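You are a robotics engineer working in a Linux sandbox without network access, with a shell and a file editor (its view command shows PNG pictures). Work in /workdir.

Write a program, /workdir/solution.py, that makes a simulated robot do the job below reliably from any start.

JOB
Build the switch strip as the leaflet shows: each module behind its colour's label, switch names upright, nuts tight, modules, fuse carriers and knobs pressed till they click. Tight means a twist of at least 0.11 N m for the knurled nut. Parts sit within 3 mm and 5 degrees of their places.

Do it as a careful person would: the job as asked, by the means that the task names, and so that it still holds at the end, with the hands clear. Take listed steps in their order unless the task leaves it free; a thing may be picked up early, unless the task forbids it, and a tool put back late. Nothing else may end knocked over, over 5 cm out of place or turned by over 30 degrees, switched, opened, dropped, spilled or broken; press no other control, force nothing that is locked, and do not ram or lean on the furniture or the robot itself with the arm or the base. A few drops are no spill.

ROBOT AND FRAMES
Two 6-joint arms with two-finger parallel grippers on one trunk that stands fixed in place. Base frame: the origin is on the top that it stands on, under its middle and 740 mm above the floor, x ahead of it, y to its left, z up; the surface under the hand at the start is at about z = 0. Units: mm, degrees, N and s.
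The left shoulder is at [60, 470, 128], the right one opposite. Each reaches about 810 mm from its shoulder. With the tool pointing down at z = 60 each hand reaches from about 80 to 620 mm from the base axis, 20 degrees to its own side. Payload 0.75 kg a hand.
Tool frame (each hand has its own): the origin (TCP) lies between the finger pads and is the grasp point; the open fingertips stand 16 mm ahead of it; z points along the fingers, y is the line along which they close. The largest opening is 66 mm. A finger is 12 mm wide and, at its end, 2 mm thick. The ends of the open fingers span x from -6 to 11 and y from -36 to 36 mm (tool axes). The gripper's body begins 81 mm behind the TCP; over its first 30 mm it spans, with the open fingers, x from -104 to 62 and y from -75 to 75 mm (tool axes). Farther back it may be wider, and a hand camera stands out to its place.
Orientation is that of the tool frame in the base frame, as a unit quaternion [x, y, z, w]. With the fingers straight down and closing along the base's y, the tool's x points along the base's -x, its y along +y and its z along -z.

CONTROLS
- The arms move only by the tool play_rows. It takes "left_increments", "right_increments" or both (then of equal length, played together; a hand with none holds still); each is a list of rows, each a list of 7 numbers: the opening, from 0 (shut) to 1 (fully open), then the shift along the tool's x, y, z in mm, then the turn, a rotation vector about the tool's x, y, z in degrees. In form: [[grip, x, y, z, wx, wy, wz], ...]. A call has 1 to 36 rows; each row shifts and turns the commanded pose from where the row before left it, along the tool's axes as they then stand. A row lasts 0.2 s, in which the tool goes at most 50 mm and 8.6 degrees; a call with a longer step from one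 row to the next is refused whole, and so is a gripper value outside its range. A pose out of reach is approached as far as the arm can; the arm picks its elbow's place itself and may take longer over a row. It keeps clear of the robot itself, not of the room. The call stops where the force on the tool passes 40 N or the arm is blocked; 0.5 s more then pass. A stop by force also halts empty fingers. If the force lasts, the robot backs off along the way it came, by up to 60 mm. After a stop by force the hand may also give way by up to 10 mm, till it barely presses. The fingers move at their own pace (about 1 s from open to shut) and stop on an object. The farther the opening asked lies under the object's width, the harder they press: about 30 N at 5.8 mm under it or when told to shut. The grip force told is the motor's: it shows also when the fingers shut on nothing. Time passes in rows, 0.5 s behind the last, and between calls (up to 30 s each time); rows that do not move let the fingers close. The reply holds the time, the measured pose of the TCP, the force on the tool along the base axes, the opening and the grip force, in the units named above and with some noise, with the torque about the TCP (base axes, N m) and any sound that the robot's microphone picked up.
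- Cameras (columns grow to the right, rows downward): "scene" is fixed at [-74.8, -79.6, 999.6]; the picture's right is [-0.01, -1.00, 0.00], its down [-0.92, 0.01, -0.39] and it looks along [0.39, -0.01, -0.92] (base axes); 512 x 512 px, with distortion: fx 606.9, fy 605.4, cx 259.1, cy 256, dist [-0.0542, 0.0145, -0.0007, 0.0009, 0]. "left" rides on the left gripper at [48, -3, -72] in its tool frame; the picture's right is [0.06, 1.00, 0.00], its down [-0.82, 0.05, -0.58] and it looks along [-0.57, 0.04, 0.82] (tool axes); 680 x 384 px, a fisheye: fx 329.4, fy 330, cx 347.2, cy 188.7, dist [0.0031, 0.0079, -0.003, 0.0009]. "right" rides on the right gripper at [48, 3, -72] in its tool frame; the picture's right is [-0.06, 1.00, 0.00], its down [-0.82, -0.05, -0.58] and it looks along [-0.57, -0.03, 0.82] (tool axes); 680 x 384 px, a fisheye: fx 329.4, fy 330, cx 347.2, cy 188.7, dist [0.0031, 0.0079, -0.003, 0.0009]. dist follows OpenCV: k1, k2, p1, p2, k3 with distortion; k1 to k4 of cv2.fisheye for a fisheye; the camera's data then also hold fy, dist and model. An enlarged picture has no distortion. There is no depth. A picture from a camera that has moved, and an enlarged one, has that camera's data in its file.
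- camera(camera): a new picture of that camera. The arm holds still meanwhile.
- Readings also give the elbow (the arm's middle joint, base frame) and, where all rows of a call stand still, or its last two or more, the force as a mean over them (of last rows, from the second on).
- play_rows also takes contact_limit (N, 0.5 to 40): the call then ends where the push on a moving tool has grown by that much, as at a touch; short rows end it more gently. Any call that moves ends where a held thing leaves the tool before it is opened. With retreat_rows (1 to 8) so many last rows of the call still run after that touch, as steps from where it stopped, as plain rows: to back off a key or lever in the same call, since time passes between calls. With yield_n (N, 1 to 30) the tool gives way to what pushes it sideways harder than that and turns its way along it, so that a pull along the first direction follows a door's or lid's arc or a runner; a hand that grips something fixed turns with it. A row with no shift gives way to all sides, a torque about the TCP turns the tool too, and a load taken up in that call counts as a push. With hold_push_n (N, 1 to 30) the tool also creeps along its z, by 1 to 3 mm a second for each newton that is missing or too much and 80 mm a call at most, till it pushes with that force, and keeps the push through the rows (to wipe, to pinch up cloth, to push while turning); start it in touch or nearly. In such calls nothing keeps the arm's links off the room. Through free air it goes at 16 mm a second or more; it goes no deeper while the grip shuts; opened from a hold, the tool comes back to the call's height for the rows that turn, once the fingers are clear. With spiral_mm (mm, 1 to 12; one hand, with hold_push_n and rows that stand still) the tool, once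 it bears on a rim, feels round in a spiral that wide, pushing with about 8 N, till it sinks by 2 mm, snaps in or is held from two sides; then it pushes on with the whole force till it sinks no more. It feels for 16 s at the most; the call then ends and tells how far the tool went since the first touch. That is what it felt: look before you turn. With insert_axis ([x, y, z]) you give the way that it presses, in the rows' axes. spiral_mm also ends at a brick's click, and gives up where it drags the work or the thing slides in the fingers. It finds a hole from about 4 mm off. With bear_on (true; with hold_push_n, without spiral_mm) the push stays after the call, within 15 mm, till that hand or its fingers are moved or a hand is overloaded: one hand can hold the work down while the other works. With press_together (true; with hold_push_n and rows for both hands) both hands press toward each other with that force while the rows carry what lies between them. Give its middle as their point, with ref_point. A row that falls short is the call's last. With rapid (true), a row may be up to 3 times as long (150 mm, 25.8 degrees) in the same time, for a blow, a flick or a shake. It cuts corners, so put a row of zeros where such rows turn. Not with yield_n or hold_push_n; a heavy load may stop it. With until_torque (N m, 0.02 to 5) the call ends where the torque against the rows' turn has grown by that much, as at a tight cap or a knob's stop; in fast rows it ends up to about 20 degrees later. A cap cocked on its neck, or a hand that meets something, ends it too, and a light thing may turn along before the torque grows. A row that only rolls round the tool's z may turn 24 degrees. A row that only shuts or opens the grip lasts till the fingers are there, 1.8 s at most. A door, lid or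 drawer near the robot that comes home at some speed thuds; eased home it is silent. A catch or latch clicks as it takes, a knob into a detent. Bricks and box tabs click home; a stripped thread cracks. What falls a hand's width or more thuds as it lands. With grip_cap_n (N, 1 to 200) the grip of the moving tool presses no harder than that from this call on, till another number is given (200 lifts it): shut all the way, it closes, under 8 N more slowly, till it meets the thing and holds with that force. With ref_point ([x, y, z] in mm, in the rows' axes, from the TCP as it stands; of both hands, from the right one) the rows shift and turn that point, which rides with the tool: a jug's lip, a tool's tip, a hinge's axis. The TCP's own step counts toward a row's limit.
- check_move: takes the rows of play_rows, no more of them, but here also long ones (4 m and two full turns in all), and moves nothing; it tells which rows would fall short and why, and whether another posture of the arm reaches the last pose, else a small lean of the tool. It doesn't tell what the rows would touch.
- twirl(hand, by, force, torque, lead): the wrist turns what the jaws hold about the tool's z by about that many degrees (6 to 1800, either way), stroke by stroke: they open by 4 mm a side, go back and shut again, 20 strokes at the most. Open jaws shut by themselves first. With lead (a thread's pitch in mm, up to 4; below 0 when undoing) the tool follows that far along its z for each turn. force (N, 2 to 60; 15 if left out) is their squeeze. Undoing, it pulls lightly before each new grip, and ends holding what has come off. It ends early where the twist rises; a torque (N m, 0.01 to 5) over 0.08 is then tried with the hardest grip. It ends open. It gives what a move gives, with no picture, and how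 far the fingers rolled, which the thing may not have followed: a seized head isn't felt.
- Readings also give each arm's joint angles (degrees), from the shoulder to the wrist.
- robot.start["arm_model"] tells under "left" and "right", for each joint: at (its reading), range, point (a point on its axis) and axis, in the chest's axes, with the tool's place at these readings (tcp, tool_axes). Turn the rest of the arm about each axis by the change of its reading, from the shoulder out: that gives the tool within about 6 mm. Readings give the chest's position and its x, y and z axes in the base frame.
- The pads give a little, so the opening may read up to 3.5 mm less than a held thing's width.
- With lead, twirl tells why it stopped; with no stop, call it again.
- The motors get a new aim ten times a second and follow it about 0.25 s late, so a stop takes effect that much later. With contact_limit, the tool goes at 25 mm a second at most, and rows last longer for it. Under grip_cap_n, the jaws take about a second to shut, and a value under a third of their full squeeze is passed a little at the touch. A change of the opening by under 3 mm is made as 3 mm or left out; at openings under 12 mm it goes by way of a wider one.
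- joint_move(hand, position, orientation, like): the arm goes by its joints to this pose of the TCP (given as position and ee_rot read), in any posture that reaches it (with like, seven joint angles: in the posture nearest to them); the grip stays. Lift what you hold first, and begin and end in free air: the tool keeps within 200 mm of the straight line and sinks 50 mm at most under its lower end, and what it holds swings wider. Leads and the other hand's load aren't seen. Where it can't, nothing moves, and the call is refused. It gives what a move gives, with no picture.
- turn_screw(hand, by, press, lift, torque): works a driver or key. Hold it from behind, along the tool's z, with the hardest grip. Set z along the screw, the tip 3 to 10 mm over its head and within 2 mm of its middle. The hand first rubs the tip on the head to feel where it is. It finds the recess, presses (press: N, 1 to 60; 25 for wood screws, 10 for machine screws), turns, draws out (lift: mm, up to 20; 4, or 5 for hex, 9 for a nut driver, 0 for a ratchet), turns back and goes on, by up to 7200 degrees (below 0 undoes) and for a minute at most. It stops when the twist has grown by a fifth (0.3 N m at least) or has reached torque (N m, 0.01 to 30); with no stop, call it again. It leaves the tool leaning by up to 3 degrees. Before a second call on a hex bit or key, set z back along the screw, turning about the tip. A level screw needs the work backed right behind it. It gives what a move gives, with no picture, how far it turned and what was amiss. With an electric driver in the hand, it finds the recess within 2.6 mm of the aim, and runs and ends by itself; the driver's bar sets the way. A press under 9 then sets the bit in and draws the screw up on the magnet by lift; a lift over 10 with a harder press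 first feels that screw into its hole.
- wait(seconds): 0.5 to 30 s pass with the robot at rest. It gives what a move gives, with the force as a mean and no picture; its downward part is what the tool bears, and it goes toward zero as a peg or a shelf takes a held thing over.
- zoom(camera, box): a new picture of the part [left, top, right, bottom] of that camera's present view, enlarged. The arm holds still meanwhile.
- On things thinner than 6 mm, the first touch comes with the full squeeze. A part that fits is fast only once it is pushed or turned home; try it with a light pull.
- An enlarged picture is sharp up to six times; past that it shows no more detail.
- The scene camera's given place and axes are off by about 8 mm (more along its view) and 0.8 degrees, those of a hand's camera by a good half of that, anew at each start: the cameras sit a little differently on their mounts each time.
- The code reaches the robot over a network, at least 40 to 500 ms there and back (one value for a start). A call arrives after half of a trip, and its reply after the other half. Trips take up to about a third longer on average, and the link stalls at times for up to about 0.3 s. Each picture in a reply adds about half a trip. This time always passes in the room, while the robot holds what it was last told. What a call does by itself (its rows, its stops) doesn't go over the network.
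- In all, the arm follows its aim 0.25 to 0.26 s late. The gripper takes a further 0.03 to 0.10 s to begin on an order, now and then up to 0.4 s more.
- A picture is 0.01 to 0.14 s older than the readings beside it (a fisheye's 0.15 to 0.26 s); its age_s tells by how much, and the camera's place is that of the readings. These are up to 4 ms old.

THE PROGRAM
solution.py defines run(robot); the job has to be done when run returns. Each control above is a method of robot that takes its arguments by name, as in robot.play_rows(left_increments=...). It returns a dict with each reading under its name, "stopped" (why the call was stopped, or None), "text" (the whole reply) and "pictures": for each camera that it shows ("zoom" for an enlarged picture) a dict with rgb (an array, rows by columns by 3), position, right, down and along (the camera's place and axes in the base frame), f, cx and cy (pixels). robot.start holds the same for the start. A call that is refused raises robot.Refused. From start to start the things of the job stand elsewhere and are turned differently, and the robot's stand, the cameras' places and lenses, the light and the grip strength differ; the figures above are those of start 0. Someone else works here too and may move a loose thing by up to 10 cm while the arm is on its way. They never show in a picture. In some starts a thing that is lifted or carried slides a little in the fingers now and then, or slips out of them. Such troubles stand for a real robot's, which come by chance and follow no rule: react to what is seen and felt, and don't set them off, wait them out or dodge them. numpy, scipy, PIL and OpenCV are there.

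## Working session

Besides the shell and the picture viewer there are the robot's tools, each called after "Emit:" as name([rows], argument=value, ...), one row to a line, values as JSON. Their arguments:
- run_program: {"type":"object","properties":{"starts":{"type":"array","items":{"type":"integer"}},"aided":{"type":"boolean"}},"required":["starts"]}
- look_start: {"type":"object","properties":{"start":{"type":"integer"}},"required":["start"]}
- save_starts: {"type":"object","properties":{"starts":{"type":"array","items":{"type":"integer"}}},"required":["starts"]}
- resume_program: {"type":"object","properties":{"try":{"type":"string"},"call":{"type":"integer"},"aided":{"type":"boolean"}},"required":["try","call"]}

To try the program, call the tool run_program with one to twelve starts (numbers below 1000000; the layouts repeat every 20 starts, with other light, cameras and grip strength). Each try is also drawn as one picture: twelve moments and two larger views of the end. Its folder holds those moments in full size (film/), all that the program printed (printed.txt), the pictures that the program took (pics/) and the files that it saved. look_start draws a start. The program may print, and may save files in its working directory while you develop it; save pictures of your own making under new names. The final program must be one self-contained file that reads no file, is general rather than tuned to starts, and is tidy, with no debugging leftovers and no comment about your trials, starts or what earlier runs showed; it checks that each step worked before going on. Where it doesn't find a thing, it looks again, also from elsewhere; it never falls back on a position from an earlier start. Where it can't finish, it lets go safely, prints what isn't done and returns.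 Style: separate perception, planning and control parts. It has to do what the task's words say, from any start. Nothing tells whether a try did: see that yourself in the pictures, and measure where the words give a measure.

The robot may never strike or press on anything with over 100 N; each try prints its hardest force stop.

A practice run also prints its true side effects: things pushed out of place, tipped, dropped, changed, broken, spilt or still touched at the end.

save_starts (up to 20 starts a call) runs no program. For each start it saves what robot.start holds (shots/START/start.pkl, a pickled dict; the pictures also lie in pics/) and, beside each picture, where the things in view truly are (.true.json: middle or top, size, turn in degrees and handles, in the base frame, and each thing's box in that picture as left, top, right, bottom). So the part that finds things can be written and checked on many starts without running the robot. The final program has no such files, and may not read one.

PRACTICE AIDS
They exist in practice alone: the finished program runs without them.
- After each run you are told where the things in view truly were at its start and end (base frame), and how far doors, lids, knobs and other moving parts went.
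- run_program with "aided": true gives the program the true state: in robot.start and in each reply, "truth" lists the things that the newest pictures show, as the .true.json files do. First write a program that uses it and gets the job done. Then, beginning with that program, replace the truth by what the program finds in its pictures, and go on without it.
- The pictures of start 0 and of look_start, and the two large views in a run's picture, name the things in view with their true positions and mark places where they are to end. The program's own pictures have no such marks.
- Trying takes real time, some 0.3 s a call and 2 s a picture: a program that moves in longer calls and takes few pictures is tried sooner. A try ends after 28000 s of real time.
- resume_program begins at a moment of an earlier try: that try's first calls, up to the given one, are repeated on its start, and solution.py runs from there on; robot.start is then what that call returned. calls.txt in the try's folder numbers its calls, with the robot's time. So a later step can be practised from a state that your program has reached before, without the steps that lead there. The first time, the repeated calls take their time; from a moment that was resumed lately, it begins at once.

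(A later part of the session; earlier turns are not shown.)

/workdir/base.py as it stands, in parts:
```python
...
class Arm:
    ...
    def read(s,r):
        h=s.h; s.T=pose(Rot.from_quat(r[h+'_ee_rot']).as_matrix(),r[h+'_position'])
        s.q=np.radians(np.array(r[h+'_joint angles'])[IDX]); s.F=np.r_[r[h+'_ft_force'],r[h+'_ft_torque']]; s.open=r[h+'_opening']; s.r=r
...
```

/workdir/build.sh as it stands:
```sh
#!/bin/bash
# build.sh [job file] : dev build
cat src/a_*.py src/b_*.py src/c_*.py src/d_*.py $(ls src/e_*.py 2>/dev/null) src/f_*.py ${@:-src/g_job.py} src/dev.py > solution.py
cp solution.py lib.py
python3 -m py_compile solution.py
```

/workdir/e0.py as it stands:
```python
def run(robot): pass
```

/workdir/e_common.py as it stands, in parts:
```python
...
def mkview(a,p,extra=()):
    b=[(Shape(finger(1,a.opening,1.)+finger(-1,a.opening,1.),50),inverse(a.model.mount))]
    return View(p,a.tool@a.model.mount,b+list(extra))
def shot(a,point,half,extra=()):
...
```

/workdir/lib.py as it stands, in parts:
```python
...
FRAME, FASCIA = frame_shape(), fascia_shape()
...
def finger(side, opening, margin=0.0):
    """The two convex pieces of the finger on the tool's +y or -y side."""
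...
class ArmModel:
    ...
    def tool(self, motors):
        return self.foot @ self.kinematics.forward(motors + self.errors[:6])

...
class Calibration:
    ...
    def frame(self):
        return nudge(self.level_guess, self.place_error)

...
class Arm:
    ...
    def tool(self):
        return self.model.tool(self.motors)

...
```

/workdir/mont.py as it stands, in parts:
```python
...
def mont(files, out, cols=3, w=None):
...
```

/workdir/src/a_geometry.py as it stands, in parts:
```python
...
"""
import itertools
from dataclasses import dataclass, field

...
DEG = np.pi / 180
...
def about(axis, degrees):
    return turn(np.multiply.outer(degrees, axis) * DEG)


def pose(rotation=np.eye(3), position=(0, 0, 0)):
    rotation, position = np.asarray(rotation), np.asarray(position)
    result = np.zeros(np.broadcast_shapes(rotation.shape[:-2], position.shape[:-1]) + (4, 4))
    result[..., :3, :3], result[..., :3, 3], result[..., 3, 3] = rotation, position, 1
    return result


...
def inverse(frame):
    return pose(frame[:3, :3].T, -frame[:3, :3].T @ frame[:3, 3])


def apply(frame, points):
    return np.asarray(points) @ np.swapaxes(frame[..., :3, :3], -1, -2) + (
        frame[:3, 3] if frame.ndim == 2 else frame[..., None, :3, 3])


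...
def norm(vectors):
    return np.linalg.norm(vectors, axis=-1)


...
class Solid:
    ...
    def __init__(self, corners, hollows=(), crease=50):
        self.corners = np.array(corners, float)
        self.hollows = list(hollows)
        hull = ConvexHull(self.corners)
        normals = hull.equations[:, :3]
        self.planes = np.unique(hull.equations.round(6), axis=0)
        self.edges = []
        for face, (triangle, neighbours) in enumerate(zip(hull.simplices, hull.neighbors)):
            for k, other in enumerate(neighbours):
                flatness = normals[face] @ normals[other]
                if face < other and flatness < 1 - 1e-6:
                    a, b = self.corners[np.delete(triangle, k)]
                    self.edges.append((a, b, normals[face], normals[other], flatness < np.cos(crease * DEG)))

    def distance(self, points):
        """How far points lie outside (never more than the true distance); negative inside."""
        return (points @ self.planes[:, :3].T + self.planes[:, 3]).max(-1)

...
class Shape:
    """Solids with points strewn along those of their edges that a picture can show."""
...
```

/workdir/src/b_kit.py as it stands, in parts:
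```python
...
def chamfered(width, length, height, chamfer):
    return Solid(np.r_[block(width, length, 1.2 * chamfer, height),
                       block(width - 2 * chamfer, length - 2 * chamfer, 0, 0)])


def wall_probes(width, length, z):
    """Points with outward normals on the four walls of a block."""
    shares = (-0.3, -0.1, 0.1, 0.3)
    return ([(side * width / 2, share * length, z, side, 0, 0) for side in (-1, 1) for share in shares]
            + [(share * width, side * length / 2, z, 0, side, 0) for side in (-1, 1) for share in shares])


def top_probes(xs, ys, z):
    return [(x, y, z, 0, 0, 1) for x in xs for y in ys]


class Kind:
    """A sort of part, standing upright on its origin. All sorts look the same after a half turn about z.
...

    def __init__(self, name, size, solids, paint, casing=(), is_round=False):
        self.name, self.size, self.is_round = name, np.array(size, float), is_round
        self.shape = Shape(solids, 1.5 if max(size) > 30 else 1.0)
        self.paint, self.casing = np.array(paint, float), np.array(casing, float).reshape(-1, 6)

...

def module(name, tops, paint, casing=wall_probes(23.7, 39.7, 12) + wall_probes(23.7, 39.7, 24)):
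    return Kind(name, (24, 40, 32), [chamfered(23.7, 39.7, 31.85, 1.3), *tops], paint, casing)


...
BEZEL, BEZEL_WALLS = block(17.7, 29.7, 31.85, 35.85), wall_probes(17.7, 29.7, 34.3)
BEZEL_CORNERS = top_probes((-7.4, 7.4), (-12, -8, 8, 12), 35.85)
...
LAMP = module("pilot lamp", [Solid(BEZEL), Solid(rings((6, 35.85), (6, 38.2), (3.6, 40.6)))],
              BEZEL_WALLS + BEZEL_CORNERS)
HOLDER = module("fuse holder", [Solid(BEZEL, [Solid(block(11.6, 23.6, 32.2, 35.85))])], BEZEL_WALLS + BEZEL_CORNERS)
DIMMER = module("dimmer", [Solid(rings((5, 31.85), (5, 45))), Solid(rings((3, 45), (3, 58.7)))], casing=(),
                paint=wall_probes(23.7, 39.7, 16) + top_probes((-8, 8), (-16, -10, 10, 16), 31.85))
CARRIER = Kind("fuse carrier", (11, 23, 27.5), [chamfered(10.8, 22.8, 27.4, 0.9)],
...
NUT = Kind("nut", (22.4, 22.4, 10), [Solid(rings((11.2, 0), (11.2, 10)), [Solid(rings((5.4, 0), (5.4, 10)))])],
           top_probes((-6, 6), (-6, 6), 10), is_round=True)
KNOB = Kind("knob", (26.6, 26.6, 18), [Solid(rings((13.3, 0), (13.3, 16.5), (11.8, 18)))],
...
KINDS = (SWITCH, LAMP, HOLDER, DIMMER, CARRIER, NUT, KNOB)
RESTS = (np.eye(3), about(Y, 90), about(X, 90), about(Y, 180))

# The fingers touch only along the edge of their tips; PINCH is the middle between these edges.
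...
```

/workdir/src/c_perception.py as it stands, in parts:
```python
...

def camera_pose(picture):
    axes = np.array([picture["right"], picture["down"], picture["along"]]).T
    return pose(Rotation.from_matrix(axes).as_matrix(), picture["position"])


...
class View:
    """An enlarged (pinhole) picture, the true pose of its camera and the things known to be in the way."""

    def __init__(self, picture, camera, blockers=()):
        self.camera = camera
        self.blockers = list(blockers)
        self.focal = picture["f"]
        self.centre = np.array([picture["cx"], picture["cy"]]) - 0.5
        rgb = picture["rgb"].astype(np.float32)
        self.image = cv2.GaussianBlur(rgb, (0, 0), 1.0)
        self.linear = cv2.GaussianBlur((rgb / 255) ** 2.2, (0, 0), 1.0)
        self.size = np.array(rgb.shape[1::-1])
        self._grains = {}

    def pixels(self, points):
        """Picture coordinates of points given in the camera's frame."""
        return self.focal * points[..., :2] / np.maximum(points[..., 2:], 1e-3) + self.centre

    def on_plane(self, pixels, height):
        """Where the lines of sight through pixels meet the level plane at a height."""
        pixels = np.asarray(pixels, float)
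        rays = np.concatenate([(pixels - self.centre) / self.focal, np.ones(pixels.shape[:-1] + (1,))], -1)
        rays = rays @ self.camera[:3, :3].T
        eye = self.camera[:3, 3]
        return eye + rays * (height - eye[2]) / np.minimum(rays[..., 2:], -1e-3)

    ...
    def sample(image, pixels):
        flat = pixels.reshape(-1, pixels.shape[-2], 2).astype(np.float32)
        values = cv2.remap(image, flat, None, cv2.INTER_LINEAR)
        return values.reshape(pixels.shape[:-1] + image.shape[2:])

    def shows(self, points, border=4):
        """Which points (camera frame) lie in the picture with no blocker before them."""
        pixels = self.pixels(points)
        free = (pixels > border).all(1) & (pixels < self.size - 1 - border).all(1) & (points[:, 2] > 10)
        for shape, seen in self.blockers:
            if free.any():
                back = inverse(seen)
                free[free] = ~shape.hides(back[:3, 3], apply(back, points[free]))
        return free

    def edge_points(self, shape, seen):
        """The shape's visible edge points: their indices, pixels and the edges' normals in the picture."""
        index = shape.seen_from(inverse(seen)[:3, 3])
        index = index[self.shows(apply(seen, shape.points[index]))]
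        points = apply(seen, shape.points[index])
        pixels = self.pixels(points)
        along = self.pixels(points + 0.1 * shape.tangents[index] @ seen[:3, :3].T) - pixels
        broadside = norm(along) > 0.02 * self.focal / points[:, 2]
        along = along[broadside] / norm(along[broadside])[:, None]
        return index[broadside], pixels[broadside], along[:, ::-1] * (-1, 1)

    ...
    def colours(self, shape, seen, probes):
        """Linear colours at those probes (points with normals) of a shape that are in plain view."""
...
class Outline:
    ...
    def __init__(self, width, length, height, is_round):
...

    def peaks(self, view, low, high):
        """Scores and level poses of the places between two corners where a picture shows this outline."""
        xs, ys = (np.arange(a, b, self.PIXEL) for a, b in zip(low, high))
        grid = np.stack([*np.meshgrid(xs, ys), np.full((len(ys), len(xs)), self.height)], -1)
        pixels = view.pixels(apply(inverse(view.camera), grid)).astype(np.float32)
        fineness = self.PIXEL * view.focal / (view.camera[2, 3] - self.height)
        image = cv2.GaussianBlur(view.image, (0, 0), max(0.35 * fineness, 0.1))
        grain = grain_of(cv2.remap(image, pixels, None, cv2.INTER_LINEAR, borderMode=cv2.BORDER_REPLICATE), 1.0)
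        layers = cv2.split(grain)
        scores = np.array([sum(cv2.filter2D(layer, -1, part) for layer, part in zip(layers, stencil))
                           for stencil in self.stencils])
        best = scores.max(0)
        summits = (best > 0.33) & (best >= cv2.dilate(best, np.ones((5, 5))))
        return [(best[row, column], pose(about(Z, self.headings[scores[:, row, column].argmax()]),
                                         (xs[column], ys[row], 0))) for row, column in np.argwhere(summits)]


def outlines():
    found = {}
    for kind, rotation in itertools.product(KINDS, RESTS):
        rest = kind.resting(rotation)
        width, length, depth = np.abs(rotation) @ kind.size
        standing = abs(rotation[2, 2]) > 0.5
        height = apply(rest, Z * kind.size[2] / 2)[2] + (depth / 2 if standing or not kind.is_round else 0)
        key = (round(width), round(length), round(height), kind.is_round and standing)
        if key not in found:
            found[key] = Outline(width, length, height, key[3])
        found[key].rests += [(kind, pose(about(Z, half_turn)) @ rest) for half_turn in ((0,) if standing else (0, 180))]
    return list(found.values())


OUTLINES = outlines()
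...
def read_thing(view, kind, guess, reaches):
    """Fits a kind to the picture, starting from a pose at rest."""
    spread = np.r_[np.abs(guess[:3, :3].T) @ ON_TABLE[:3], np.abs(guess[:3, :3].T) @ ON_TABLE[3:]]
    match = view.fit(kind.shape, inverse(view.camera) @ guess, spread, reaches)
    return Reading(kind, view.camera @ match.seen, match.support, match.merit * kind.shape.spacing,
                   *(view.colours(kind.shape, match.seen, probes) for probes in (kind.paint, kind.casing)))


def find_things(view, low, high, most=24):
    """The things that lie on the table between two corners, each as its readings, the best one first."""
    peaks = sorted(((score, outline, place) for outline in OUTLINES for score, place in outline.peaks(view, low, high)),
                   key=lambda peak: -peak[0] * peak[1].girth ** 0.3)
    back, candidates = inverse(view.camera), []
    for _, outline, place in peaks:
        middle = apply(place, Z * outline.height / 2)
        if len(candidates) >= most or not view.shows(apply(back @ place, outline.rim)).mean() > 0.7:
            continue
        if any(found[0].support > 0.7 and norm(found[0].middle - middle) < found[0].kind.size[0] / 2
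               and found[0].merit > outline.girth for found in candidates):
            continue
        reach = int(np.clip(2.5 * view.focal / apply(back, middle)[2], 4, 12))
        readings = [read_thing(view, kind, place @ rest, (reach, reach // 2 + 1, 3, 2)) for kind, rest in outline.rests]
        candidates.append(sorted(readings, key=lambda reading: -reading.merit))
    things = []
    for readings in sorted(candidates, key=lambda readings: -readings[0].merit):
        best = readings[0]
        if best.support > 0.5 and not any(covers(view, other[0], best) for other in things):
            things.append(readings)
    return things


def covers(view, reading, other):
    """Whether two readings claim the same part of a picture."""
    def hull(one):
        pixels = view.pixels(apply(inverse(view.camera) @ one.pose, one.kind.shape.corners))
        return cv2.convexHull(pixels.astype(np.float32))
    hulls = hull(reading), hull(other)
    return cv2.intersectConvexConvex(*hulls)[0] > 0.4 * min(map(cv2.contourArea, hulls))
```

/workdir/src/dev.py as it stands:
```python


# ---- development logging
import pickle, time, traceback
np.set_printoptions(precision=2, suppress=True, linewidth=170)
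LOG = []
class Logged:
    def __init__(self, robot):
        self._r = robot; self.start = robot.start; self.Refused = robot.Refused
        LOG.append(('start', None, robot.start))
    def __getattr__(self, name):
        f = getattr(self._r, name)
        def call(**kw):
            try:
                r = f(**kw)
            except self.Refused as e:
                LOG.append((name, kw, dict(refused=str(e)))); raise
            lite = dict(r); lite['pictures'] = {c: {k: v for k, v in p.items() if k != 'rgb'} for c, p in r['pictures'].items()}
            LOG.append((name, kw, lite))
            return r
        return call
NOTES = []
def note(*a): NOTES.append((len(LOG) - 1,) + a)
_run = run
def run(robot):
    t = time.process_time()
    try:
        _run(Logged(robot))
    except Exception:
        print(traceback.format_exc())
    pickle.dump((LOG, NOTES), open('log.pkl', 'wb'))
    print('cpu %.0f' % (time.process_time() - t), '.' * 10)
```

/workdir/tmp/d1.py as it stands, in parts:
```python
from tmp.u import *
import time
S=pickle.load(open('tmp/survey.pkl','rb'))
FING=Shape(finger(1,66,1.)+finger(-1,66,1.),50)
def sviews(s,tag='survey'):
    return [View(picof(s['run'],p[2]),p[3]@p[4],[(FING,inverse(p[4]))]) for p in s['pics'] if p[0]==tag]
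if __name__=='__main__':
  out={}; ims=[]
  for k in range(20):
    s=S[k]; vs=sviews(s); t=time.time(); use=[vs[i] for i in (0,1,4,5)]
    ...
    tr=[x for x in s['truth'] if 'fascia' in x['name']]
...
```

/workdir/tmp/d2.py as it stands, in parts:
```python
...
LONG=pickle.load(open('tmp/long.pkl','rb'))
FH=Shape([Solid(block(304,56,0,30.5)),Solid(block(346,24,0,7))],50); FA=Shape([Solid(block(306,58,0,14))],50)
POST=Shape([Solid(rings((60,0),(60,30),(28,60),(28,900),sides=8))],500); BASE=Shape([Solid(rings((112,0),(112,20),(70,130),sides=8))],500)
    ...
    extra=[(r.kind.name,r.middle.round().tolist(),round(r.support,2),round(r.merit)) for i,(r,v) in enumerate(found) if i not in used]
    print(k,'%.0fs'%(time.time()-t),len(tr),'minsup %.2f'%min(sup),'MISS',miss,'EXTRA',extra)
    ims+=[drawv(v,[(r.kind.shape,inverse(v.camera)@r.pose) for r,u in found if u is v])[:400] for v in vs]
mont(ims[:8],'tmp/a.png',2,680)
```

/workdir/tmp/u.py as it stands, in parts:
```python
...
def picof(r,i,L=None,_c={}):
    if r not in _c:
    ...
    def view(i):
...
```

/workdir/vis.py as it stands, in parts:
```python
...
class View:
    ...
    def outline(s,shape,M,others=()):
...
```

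```bash
cd /workdir && python3 - <<'E'
s=open('src/b_kit.py').read()
s=s.replace('''    def __init__(self, name, size, solids, paint, casing=(), is_round=False):
        self.name, self.size, self.is_round = name, np.array(size, float), is_round
''','''    def __init__(self, name, size, solids, paint, casing=(), is_round=False, flat_top=True):
        self.name, self.size, self.is_round = name, np.array(size, float), is_round
        self.rests = [np.eye(3), about(Y, 90)] + [about(X, 90)] * (not is_round) + [about(Y, 180)] * flat_top
''')
s=s.replace('''def module(name, tops, paint, casing=wall_probes(23.7, 39.7, 12) + wall_probes(23.7, 39.7, 24)):
    return Kind(name, (24, 40, 32), [chamfered(23.7, 39.7, 31.85, 1.3), *tops], paint, casing)''',
'''def module(name, tops, paint, casing=wall_probes(23.7, 39.7, 12) + wall_probes(23.7, 39.7, 24), flat_top=True):
    return Kind(name, (24, 40, 32), [chamfered(23.7, 39.7, 31.85, 1.3), *tops], paint, casing, flat_top=flat_top)''')
s=s.replace("              BEZEL_WALLS + BEZEL_CORNERS)\nHOLDER","              BEZEL_WALLS + BEZEL_CORNERS, flat_top=False)\nHOLDER")
s=s.replace("casing=(),\n                paint=wall_probes(23.7, 39.7, 16) + top_probes((-8, 8), (-16, -10, 10, 16), 31.85))","\n                wall_probes(23.7, 39.7, 16) + top_probes((-8, 8), (-16, -10, 10, 16), 31.85), (), flat_top=False)").replace("58.7)))], \n","58.7)))],\n")
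s=s.replace("(-6, 6), 10), is_round=True)","(-6, 6), 10), is_round=True, flat_top=False)")
s=s.replace("RESTS = (np.eye(3), about(Y, 90), about(X, 90), about(Y, 180))\n","")
open('src/b_kit.py','w').write(s)
s=open('src/c_perception.py').read()
s=s.replace("for kind, rotation in itertools.product(KINDS, RESTS):","for kind, rotation in ((kind, rotation) for kind in KINDS for rotation in kind.rests):")
s=s.replace("key = (round(width), round(length), round(height), kind.is_round and standing)","key = (round(width), round(length), kind.is_round and standing)").replace("key[3])","key[2])")
s=s.replace('''        if len(candidates) >= most or not view.shows(apply(back @ place, outline.rim)).mean() > 0.7:
            continue
''','''        if len(candidates) >= most or view.taken(middle) or view.shows(apply(back @ place, outline.rim)).mean() < 0.7:
            continue
''')
s=s.replace('''    def edge_points(self''','''    def taken(self, point):
        """Whether a point lies in a blocker, or so near one that no part's middle can be there."""
        return any(solid.distance(apply(inverse(self.camera @ seen), point)) < 4
                   for shape, seen in self.blockers for solid in shape.solids)

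    def edge_points(self''')
open('src/c_perception.py','w').write(s)
E
sed -i 's/block(346,24,0,7)/block(346,24,0,11)/' tmp/d2.py; ./build.sh e_common.py e0.py; python3 -m tmp.d2 0 1 2 3 4 5 6 7 8 9 > tmp/o1.txt & cd /workdir; sleep 1; python3 -m tmp.d2 10 11 12 13 14 15 16 17 18 19 >tmp/o2.txt; wait; cat tmp/o1.txt tmp/o2.txt | cut -c1-600
```

```text
10 [(124, 32, 6), (142, 24, 8), (110, 40, 8), (64, 28, 2), (98, 11, 2), (74, 23, 2), (60, 10, 1), (64, 11, 2), (60, 18, 2), (88, 13, 2)]
0 16s 15 minsup 0.52 MISS [('orange fuse carrier', [311.0, -299.0, 14.0], 0, [('fuse carrier', 0.8), ('fuse carrier', 0.74)]), ('brown fuse carrier', [298.0, -228.0, 14.0], 0, [])] EXTRA []
1 16s 15 minsup 0.62 MISS [] EXTRA [('pilot lamp', [461.0, 133.0, 20.0], 0.53, 30)]
2 15s 15 minsup 0.54 MISS [('brown fuse carrier', [233.0, -211.0, 14.0], 0, [('fuse carrier', 0.55)])] EXTRA [('fuse carrier', [380.0, -122.0, 11.0], 0.57, 17), ('fuse carrier', [389.0, -165.0, 11.0], 0.61, 17), ('fuse holder', [438.0, 136.0, 20.0], 0.53, 31)]
3 16s 15 minsup 0.56 MISS [('brown fuse carrier', [227.0, -150.0, 14.0], 0, [('knob', 0.7)])] EXTRA []
4 16s 15 minsup 0.65 MISS [] EXTRA [('pilot lamp', [345.0, -291.0, 20.0], 0.5, 32), ('fuse carrier', [426.0, -97.0, 11.0], 0.63, 35), ('fuse holder', [360.0, 160.0, 20.0], 0.55, 47)]
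5 16s 15 minsup 0.53 MISS [] EXTRA [('fuse holder', [389.0, -133.0, 20.0], 0.58, 48), ('fuse holder', [375.0, -284.0, 20.0], 0.54, 29), ('dimmer', [341.0, -286.0, 20.0], 0.55, 25), ('fuse carrier', [482.0, -8.0, 14.0], 0.59, 37)]
6 15s 15 minsup 0.59 MISS [('orange fuse carrier', [226.0, -260.0, 14.0], 0, [('nut', 0.62)]), ('brown fuse carrier', [179.0, -101.0, 14.0], 0, [])] EXTRA [('fuse holder', [411.0, -418.0, 20.0], 0.55, 32), ('fuse holder', [286.0, 112.0, 20.0], 0.52, 27), ('fuse carrier', [262.0, 33.0, 14.0], 0.52, 16)]
7 16s 15 minsup 0.57 MISS [('brown fuse carrier', [252.0, -244.0, 14.0], 0, [])] EXTRA [('fuse holder', [513.0, -221.0, 20.0], 0.51, 30)]
8 16s 15 minsup 0.51 MISS [('orange fuse carrier', [240.0, -351.0, 14.0], 0, [('fuse carrier', 0.64)]), ('brown fuse carrier', [215.0, -229.0, 14.0], 0, [])] EXTRA [('fuse carrier', [271.0, -181.0, 11.0], 0.61, 27)]
9 16s 15 minsup 0.68 MISS [('brown fuse carrier', [226.0, -261.0, 14.0], 0, [])] EXTRA [('fuse holder', [412.0, -356.0, 20.0], 0.55, 21)]
10 [(124, 32, 6), (142, 24, 8), (110, 40, 8), (64, 28, 2), (98, 11, 2), (74, 23, 2), (60, 10, 1), (64, 11, 2), (60, 18, 2), (88, 13, 2)]
10 16s 15 minsup 0.71 MISS [('brown fuse carrier', [180.0, -181.0, 14.0], 0, []), ('dimmer knob', [208.0, -127.0, 9.0], 0, [])] EXTRA [('fuse holder', [386.0, -220.0, 20.0], 0.52, 27), ('fuse holder', [376.0, -299.0, 20.0], 0.55, 21)]
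11 17s 15 minsup 0.63 MISS [('brown fuse carrier', [280.0, -73.0, 14.0], 0, [])] EXTRA []
12 16s 15 minsup 0.54 MISS [('brown fuse carrier', [240.0, -99.0, 14.0], 0, [])] EXTRA [('fuse holder', [423.0, 193.0, 20.0], 0.52, 25), ('fuse holder', [315.0, 76.0, 20.0], 0.56, 39)]
13 15s 15 minsup 0.61 MISS [('brown fuse carrier', [194.0, -88.0, 14.0], 0, [])] EXTRA [('switch', [332.0, -266.0, 20.0], 0.51, 40), ('nut', [367.0, 173.0, 11.0], 0.66, 35), ('fuse carrier', [502.0, -99.0, 11.0], 0.51, 17), ('fuse carrier', [323.0, 119.0, 11.0], 0.5, 15)]
14 17s 15 minsup 0.57 MISS [] EXTRA [('fuse holder', [296.0, -268.0, 20.0], 0.54, 33), ('fuse holder', [486.0, -120.0, 20.0], 0.55, 37), ('fuse holder', [389.0, 224.0, 20.0], 0.54, 23), ('switch', [284.0, 165.0, 12.0], 0.58, 46)]
15 15s 15 minsup 0.64 MISS [] EXTRA [('fuse holder', [543.0, -93.0, 20.0], 0.58, 39)]
16 16s 15 minsup 0.59 MISS [('brown fuse carrier', [189.0, -194.0, 6.0], 90, [])] EXTRA [('pilot lamp', [441.0, -73.0, 20.0], 0.51, 30), ('fuse holder', [293.0, 115.0, 20.0], 0.52, 27)]
17 16s 15 minsup 0.54 MISS [] EXTRA [('switch', [463.0, -154.0, 16.0], 0.51, 54), ('fuse holder', [391.0, 194.0, 20.0], 0.57, 24), ('fuse carrier', [267.0, 178.0, 14.0], 0.51, 20)]
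18 16s 15 minsup 0.54 MISS [('brown fuse carrier', [239.0, -263.0, 14.0], 0, [('fuse carrier', 0.6)])] EXTRA [('pilot lamp', [333.0, -318.0, 20.0], 0.52, 36), ('fuse carrier', [318.0, -238.0, 14.0], 0.55, 19), ('fuse holder', [436.0, -89.0, 20.0], 0.54, 52), ('fuse holder', [425.0, 167.0, 20.0], 0.51, 23), ('fuse holder', [531.0, 72.0, 20.0], 0.51, 23), ('pilot lamp', [433.0, 167.0, 20.0], 0.51, 25), ('fuse carrier', [180.0, 99.0, 14.0], 0.56, 34), ('fuse carrier', [77.0, -54.0, 11.0], 0.55, 16)]
19 16s 15 minsup 0.64 MISS [('brown fuse carrier', [288.0, -200.0, 14.0], 0, [])] EXTRA [('switch', [361.0, -265.0, 20.0], 0.51, 26), ('fuse carrier', [403.0, -395.0, 11.0], 0.51, 17), ('fuse carrier', [390.0, -52.0, 11.0], 0.56, 13)]
```

```bash
cd /workdir && cat > tmp/d3.py <<'E'
from tmp.d1 import *
ims=[]
for k,name in ((0,'brown fuse carrier'),(0,'orange fuse carrier'),(3,'brown fuse carrier'),(6,'orange fuse carrier'),(9,'brown fuse carrier'),(11,'brown fuse carrier'),(16,'brown fuse carrier'),(10,'dimmer knob')):
    s=S[k]; x=[x for x in s['truth'] if x['name']==name]; x=min(x,key=lambda x:x['centre'][0]); n=0
    for v in sviews(s):
        c=apply(inverse(v.camera),np.array([x['centre']]))
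        if v.shows(c)[0] and n<2:
            p=v.pixels(c)[0]; im=cv2.getRectSubPix(v.image,(90,90),tuple(map(float,p)))[:,:,::-1].astype(np.uint8); im=cv2.resize(im,(270,270),interpolation=cv2.INTER_CUBIC)
            o=OUTLINES[3]; pk=o.peaks(v,np.array(x['centre'][:2])-40,np.array(x['centre'][:2])+40)
            cv2.putText(im,f"{k} {p[1]:.0f} {max([a for a,b in pk],default=0):.2f}",(3,14),0,.5,(255,0,0)); ims.append(im); n+=1
mont(ims,'tmp/a.png',5,270)
E
python3 -m tmp.d3
```

```text
(no output)
```

View /workdir/tmp/a.png

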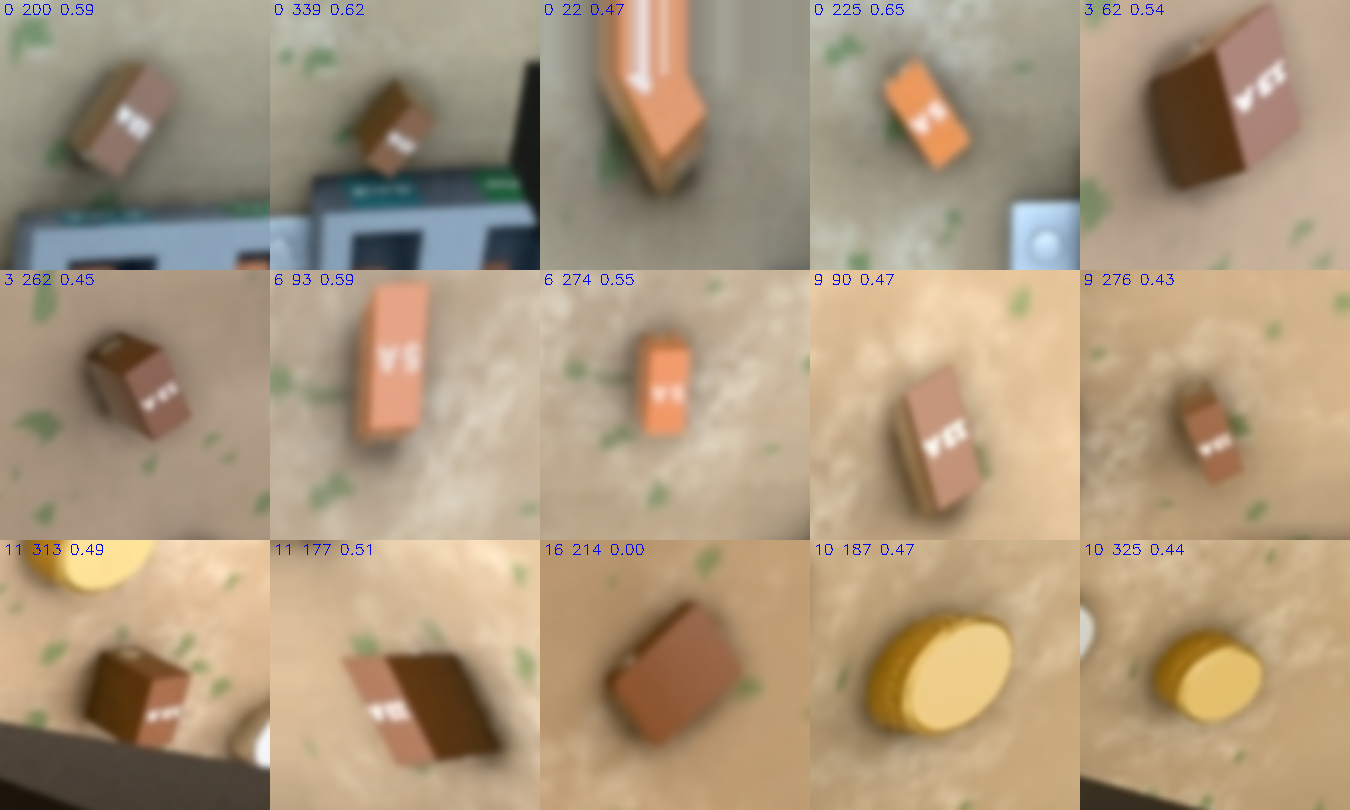

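```bash
cd /workdir && python3 - <<'E'
s=open('src/c_perception.py').read()
i=s.index('def find_things'); j=s.index('def covers')
s=s[:i]+'''def find_things(view, low, high):
    """The things that lie on the table between two corners, each as its readings, the best one first."""
    peaks = [(score, outline, place) for outline in OUTLINES for score, place in outline.peaks(view, low, high)]
    back, candidates = inverse(view.camera), []
    for score, outline, place in sorted(peaks, key=lambda peak: (0.2 - peak[0]) * peak[1].girth ** 0.5):
        middle = apply(place, Z * outline.height / 2)
        if any(found[0].support > 0.7 and found[0].merit > outline.girth
               and norm(found[0].middle - middle) < max(found[0].kind.size) / 2 for found in candidates):
            continue
        if view.taken(middle) or view.shows(apply(back @ place, outline.rim)).mean() < 0.7:
            continue
        reach = int(np.clip(2.5 * view.focal / apply(back, middle)[2], 4, 12))
        readings = []
        for kind, rest in outline.rests:
            readings.append(read_thing(view, kind, place @ rest, (reach, reach // 2 + 1, 3, 2)))
            if readings[0].support < 0.3:
                break
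        candidates.append(sorted(readings, key=lambda reading: -reading.merit))
    things = []
    for readings in sorted(candidates, key=lambda readings: -readings[0].merit):
        best = readings[0]
        if best.support > 0.5 and not any(covers(view, other[0], best) for other in things):
            things.append(readings)
    return things


'''+s[j:]
s=s.replace("(best > 0.33)","(best > 0.36)")
open('src/c_perception.py','w').write(s)
E
./build.sh e_common.py e0.py; cat > tmp/both.sh <<'E'
#!/bin/bash
export OMP_NUM_THREADS=1 OPENBLAS_NUM_THREADS=1
python3 -m $1 0 1 2 3 4 5 6 7 8 9 > tmp/o1.txt 2>&1 &
python3 -m $1 10 11 12 13 14 15 16 17 18 19 >tmp/o2.txt 2>&1; wait; cat tmp/o1.txt tmp/o2.txt
E
chmod +x tmp/both.sh; sed -i "s/'EXTRA',extra)/'EXTRA',len(extra),max([e[2] for e in extra],default=0))/; s/^print(len(OUT.*//" tmp/d2.py; tmp/both.sh tmp.d2 | cut -c1-300
```

```text
0 21s 15 minsup 0.52 MISS [('orange fuse carrier', [311.0, -299.0, 14.0], 0, [('nut', 0.72), ('fuse carrier', 0.74)])] EXTRA 5 0.58
1 19s 15 minsup 0.62 MISS [] EXTRA 6 0.65
2 20s 15 minsup 0.54 MISS [] EXTRA 9 0.64
3 20s 15 minsup 0.56 MISS [] EXTRA 8 0.72
4 22s 15 minsup 0.65 MISS [] EXTRA 24 0.78
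5 23s 15 minsup 0.53 MISS [] EXTRA 21 0.61
6 22s 15 minsup 0.59 MISS [] EXTRA 7 0.55
7 26s 15 minsup 0.57 MISS [] EXTRA 5 0.56
8 22s 15 minsup 0.51 MISS [] EXTRA 7 0.61
9 21s 15 minsup 0.64 MISS [] EXTRA 9 0.64
10 23s 15 minsup 0.71 MISS [('dimmer knob', [208.0, -127.0, 9.0], 0, [])] EXTRA 9 0.56
11 22s 15 minsup 0.63 MISS [] EXTRA 5 0.57
12 23s 15 minsup 0.54 MISS [] EXTRA 7 0.63
13 21s 15 minsup 0.61 MISS [] EXTRA 18 0.66
14 24s 15 minsup 0.57 MISS [] EXTRA 7 0.68
15 24s 15 minsup 0.64 MISS [] EXTRA 9 0.61
16 22s 15 minsup 0.63 MISS [('black dimmer module', [277.0, -272.0, 30.0], 0, [('switch', 0.52), ('fuse holder', 0.5)]), ('brown fuse carrier', [189.0, -194.0, 6.0], 90, [])] EXTRA 6 0.56
17 23s 15 minsup 0.54 MISS [] EXTRA 16 0.61
18 21s 15 minsup 0.54 MISS [] EXTRA 15 0.57
19 19s 15 minsup 0.59 MISS [] EXTRA 9 0.56
```

```bash
cd /workdir && sed -i "s/^mont(ims\[:8\].*/mont([ims[i] for i in (0,1,2,4,5,6)],'tmp\/a.png',2,680)/" tmp/d2.py && python3 -m tmp.d2 4
```

```text
4 20s 15 minsup 0.65 MISS [] EXTRA 24 0.78
```

View /workdir/tmp/a.png

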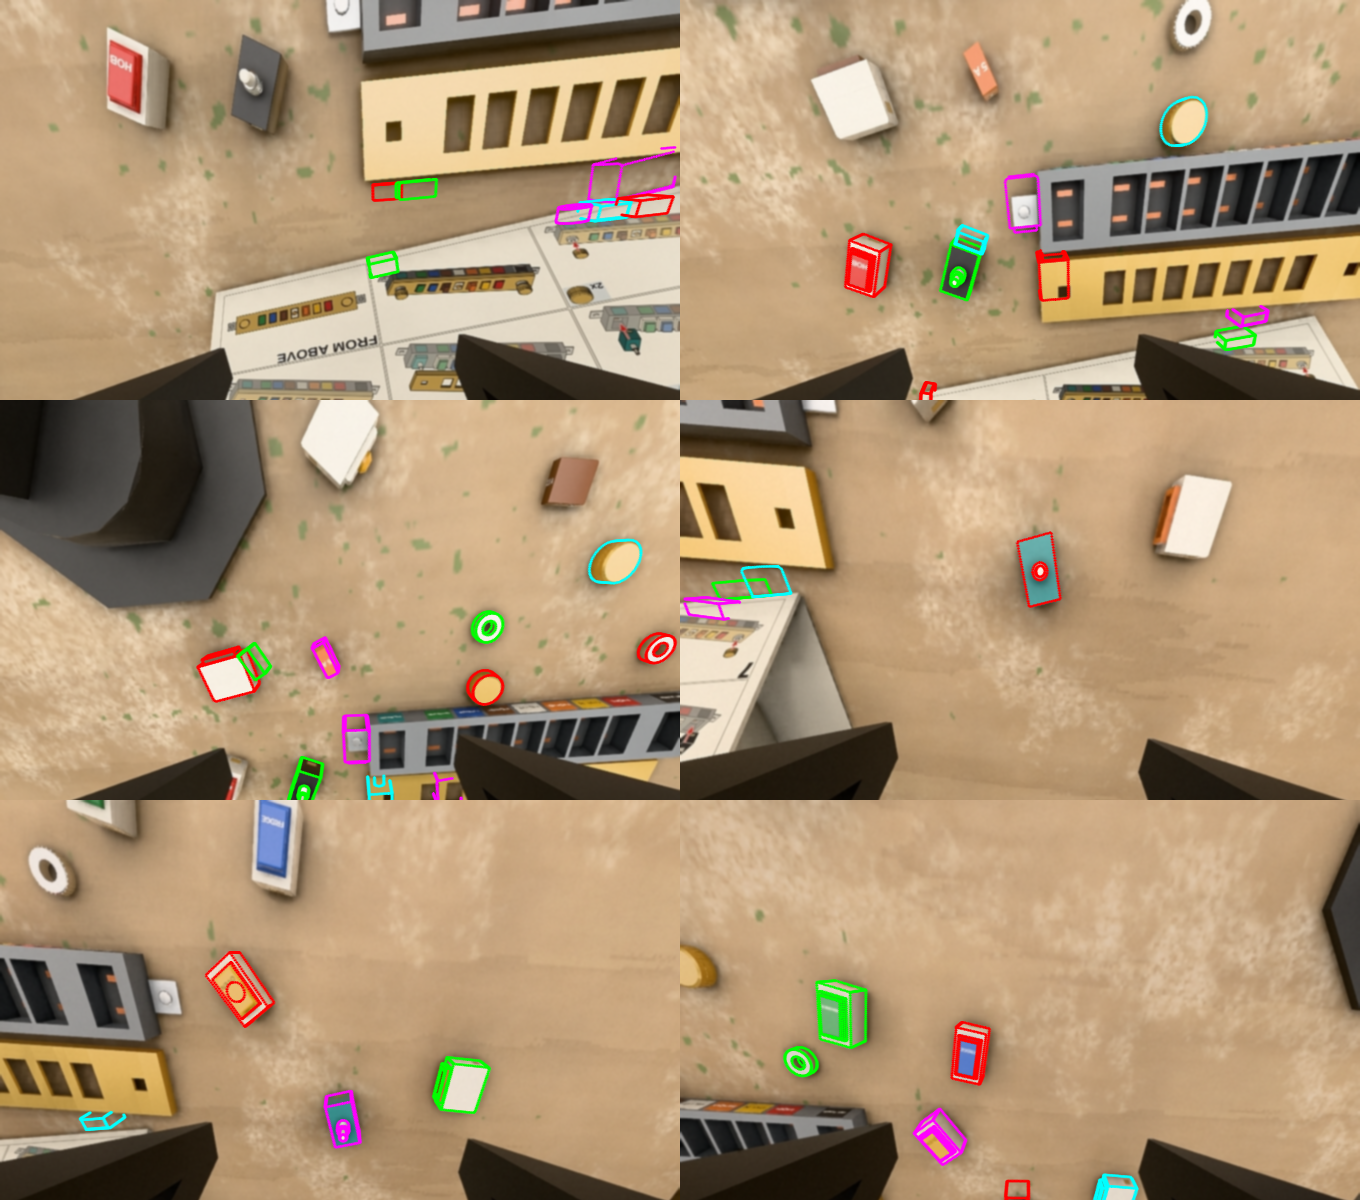

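```bash
cd /workdir && python3 - <<'E'
s=open('src/c_perception.py').read()
s=s.replace('''        self.blockers = list(blockers)
''','')
s=s.replace('''        self._grains = {}
''','''        self.blocked = np.zeros(rgb.shape[:2], np.uint8)
        self._grains = {}
        for solid in blockers:
            cv2.fillConvexPoly(self.blocked, self.silhouette(solid).round().astype(np.int32), 1)
''')
i=s.index('    def shows('); j=s.index('    def edge_points(')
s=s[:i]+'''    def silhouette(self, solid):
        """Outline in the picture of a solid given in the base frame."""
        ends = apply(inverse(self.camera), solid.ends)
        ends = ends[(ends[..., 2] > NEAREST).any(1)]
        if len(ends) == 0:
            return np.full((1, 2), -1, np.float32)
        way = ends[:, ::-1] - ends
        ends = ends + way * (np.maximum(NEAREST - ends[..., 2:], 0) / np.maximum(way[..., 2:], 1e-9))
        return cv2.convexHull(self.pixels(ends.reshape(-1, 3)).astype(np.float32))[:, 0]

    def shows(self, points, border=4):
        """Which points (camera frame) lie in the picture and clear of the blockers."""
        pixels = self.pixels(points)
        free = (pixels > border).all(1) & (pixels < self.size - 1 - border).all(1) & (points[:, 2] > NEAREST)
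        columns, rows = pixels[free].round().astype(int).T
        free[free] = self.blocked[rows, columns] == 0
        return free

    def footprint(self):
        """Corners of the stretch of table that the picture shows from not too flat an angle."""
        corners = self.on_plane(self.size * np.array([(0, 0), (0, 1), (1, 0), (1, 1)]), 0)[:, :2]
        eye, radius = self.camera[:2, 3], 0.9 * self.camera[2, 3]
        return np.maximum(corners.min(0), eye - radius), np.minimum(corners.max(0), eye + radius)

'''+s[j:]
s=s.replace("def camera_pose(","NEAREST = 10.0\n\n\ndef camera_pose(").replace("=\n\n\nNEAREST","=\n\nNEAREST")
s=s.replace('''an enlarged''','''an enlarged''').replace("and the things known to be in the way.","and the solids known to be in the way.")
s=s.replace('''def find_things(view, low, high):
    """The things that lie on the table between two corners, each as its readings, the best one first."""
    peaks = [(score, outline, place) for outline in OUTLINES for score, place in outline.peaks(view, low, high)]''','''def find_things(view):
    """The things that a picture shows on the table, each as its readings, the best one first."""
    peaks = [(score, outline, place) for outline in OUTLINES for score, place in outline.peaks(view)]''')
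s=s.replace("if view.taken(middle) or view.shows(apply(back @ place, outline.rim)).mean() < 0.7:","if view.shows(apply(back @ place, outline.rim)).mean() < 0.7 or not view.shows(apply(back, middle[None])):")
s=s.replace('''    def peaks(self, view, low, high):
        """Scores and level poses of the places between two corners where a picture shows this outline."""
        xs, ys = (np.arange(a, b, self.PIXEL) for a, b in zip(low, high))''','''    def peaks(self, view):
        """Scores and level poses of the places where a picture shows this outline."""
        xs, ys = (np.arange(a, b, self.PIXEL) for a, b in zip(*view.footprint()))''')
s=s.replace('''        layers = cv2.split(grain)
''','''        grain *= view.shows(apply(inverse(view.camera), grid).reshape(-1, 3)).reshape(len(ys), len(xs), 1)
        layers = cv2.split(grain)
''')
open('src/c_perception.py','w').write(s)
s=open('src/a_geometry.py').read()
s=s.replace('''    def distance(self''','''        self.ends = np.array([edge[:2] for edge in self.edges])

    def placed(self, frame):
        """The solid, without its hollows, carried to a pose."""
        moved = copy.copy(self)
        moved.corners, moved.ends, moved.hollows = apply(frame, self.corners), apply(frame, self.ends), []
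        moved.planes = self.planes @ inverse(frame)
        return moved

    def distance(self''').replace("flatness < np.cos(crease * DEG)))\n\n        self.ends","flatness < np.cos(crease * DEG)))\n        self.ends")
s=s.replace("import itertools\n","import copy\nimport itertools\n")
open('src/a_geometry.py','w').write(s)
s=open('tmp/d1.py').read()
s=s.replace("FING=Shape(finger(1,66,1.)+finger(-1,66,1.),50)","FING=finger(1,66,1.)+finger(-1,66,1.)").replace("def sviews(s,tag='survey'):","def sviews(s,tag='survey',extra=[]):").replace("[(FING,inverse(p[4]))]","[f.placed(p[3]) for f in FING]+extra")
open('tmp/d1.py','w').write(s)
s=open('e_common.py').read()
s=s.replace("""    b=[(Shape(finger(1,a.opening,1.)+finger(-1,a.opening,1.),50),inverse(a.model.mount))]
    return View(p,a.tool@a.model.mount,b+list(extra))""","""    return View(p,a.tool@a.model.mount,[f.placed(a.tool) for f in finger(1,a.opening,1.)+finger(-1,a.opening,1.)]+list(extra))""")
open('e_common.py','w').write(s)
E
./build.sh e_common.py e0.py; cat > tmp/d4.py <<'E'
from tmp.d1 import *
TOP=np.array(top_probes(np.arange(-140,141,10),(-24.5,24.5),30)+top_probes((-107,107),(-15,0,15),30),float)
for k in range(0,20,2):
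    s=S[k]; row=[]
    for p in s['pics']:
        if p[0] not in('cal','first'): continue
        v=View(picof(s['run'],p[2]),p[3]@p[4],[f.placed(p[3]) for f in FING]); c=v.colours(FRAME,inverse(v.camera)@s['frame'],TOP); c=np.median(c,0)
        g=np.stack(np.meshgrid(np.arange(100,280,7.),np.arange(-300,100,7.),[0.]),-1).reshape(-1,3); g=apply(inverse(v.camera),g); g=g[v.shows(g)]
        t=np.median(v.sample(v.linear,v.pixels(g)),0) if len(g)>30 else np.full(3,np.nan)
        row.append(np.r_[c[1],np.log(c[0]/c[1]),np.log(c[2]/c[1]),t[1],np.log(t[0]/t[1]),np.log(t[2]/t[1])])
    row=np.array(row); print(k,'G',row[:,0],'tableG',row[:,3]); print('   R',row[:6,1].mean().round(2),row[:6,1].std().round(2),'B',row[:6,2].mean().round(2),row[:6,2].std().round(2),'| L R',row[6:,1].mean().round(2),'B',row[6:,2].mean().round(2),'table-frame',np.nanmedian(row[:6,4:]-row[:6,1:3],0),np.nanmedian(row[6:,4:]-row[6:,1:3],0),np.nanstd(row[:6,4:],0))
E
python3 -m tmp.d4
```

```text
0 G [0.29 0.25 0.31 0.31 0.31 0.37 0.26 0.28 0.27 0.27 0.27 0.25] tableG [0.36 0.31 0.38 0.41 0.37 0.46 0.34 0.3  0.33 0.37 0.39 0.34]
   R -0.38 0.01 B 0.29 0.01 | L R -0.18 B 0.22 table-frame [ 0.41 -0.55] [ 0.41 -0.57] [0.01 0.01]
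2 G [0.31 0.33 0.38 0.39 0.33 0.36 0.4  0.4  0.46 0.43 0.35 0.39] tableG [0.34 0.36 0.42 0.44 0.38 0.39 0.44 0.42 0.5  0.5  0.44 0.43]
   R -0.11 0.0 B 0.21 0.0 | L R -0.17 B 0.26 table-frame [ 0.39 -0.54] [ 0.39 -0.54] [0.01 0.01]
4 G [0.38 0.24 0.36 0.33 0.32 0.42 0.26 0.26 0.31 0.33 0.26 0.3 ] tableG [0.46 0.3  0.42 0.39 0.41 0.49 0.31 0.29 0.37 0.35 0.3  0.36]
   R -0.01 0.01 B -0.01 0.0 | L R 0.02 B -0.03 table-frame [ 0.37 -0.51] [ 0.38 -0.53] [0.01 0.02]
6 G [0.43 0.37 0.41 0.33 0.36 0.37 0.44 0.45 0.32 0.34 0.37 0.42] tableG [0.51 0.45 0.48 0.39 0.43 0.42 0.57 0.53 0.39 0.38 0.49 0.48]
   R -0.16 0.0 B 0.16 0.0 | L R -0.17 B 0.17 table-frame [ 0.38 -0.49] [ 0.39 -0.48] [0.01 0.03]
8 G [0.59 0.58 0.52 0.67 0.6  0.68 0.6  0.63 0.64 0.64 0.58 0.68] tableG [0.68 0.62 0.63 0.72 0.69 0.79 0.71 0.66 0.73 0.69 0.74 0.78]
   R -0.11 0.0 B -0.01 0.01 | L R -0.17 B 0.04 table-frame [ 0.37 -0.52] [ 0.38 -0.52] [0.02 0.01]
10 G [0.34 0.24 0.29 0.34 0.32 0.31 0.43 0.36 0.37 0.31 0.33 0.43] tableG [0.37 0.24 0.31 0.37 0.36 0.34 0.46 0.37 0.41 0.37 0.44 0.44]
   R -0.04 0.0 B -0.04 0.0 | L R 0.17 B -0.15 table-frame [ 0.39 -0.58] [ 0.38 -0.57] [0.02 0.03]
12 G [0.45 0.34 0.36 0.45 0.39 0.38 0.34 0.39 0.41 0.36 0.36 0.42] tableG [0.52 0.41 0.4  0.52 0.46 0.46 0.41 0.48 0.52 0.47 0.44 0.48]
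   R -0.01 0.01 B 0.37 0.0 | L R -0.04 B 0.11 table-frame [ 0.38 -0.54] [ 0.39 -0.53] [0.01 0.01]
14 G [0.38 0.34 0.39 0.35 0.35 0.33 0.3  0.34 0.38 0.31 0.35 0.35] tableG [0.42 0.37 0.41 0.39 0.39 0.36 0.34 0.35 0.42 0.36 0.39 0.38]
   R -0.14 0.0 B 0.1 0.01 | L R -0.09 B 0.11 table-frame [ 0.4  -0.54] [ 0.36 -0.54] [0.02 0.03]
16 G [0.32 0.29 0.27 0.28 0.3  0.32 0.22 0.24 0.26 0.26 0.27 0.32] tableG [0.36 0.32 0.31 0.33 0.34 0.36 0.28 0.22 0.3  0.33 0.34 0.36]
   R 0.03 0.0 B -0.06 0.0 | L R 0.03 B -0.09 table-frame [ 0.38 -0.57] [ 0.39 -0.57] [0.01 0.02]
18 G [0.41 0.34 0.37 0.37 0.39 0.4  0.42 0.47 0.47 0.4  0.41 0.45] tableG [0.52 0.39 0.45 0.47 0.45 0.51 0.53 0.56 0.61 0.54 0.55 0.55]
   R -0.1 0.0 B 0.1 0.0 | L R -0.2 B 0.15 table-frame [ 0.38 -0.54] [ 0.39 -0.53] [0.   0.01]
```

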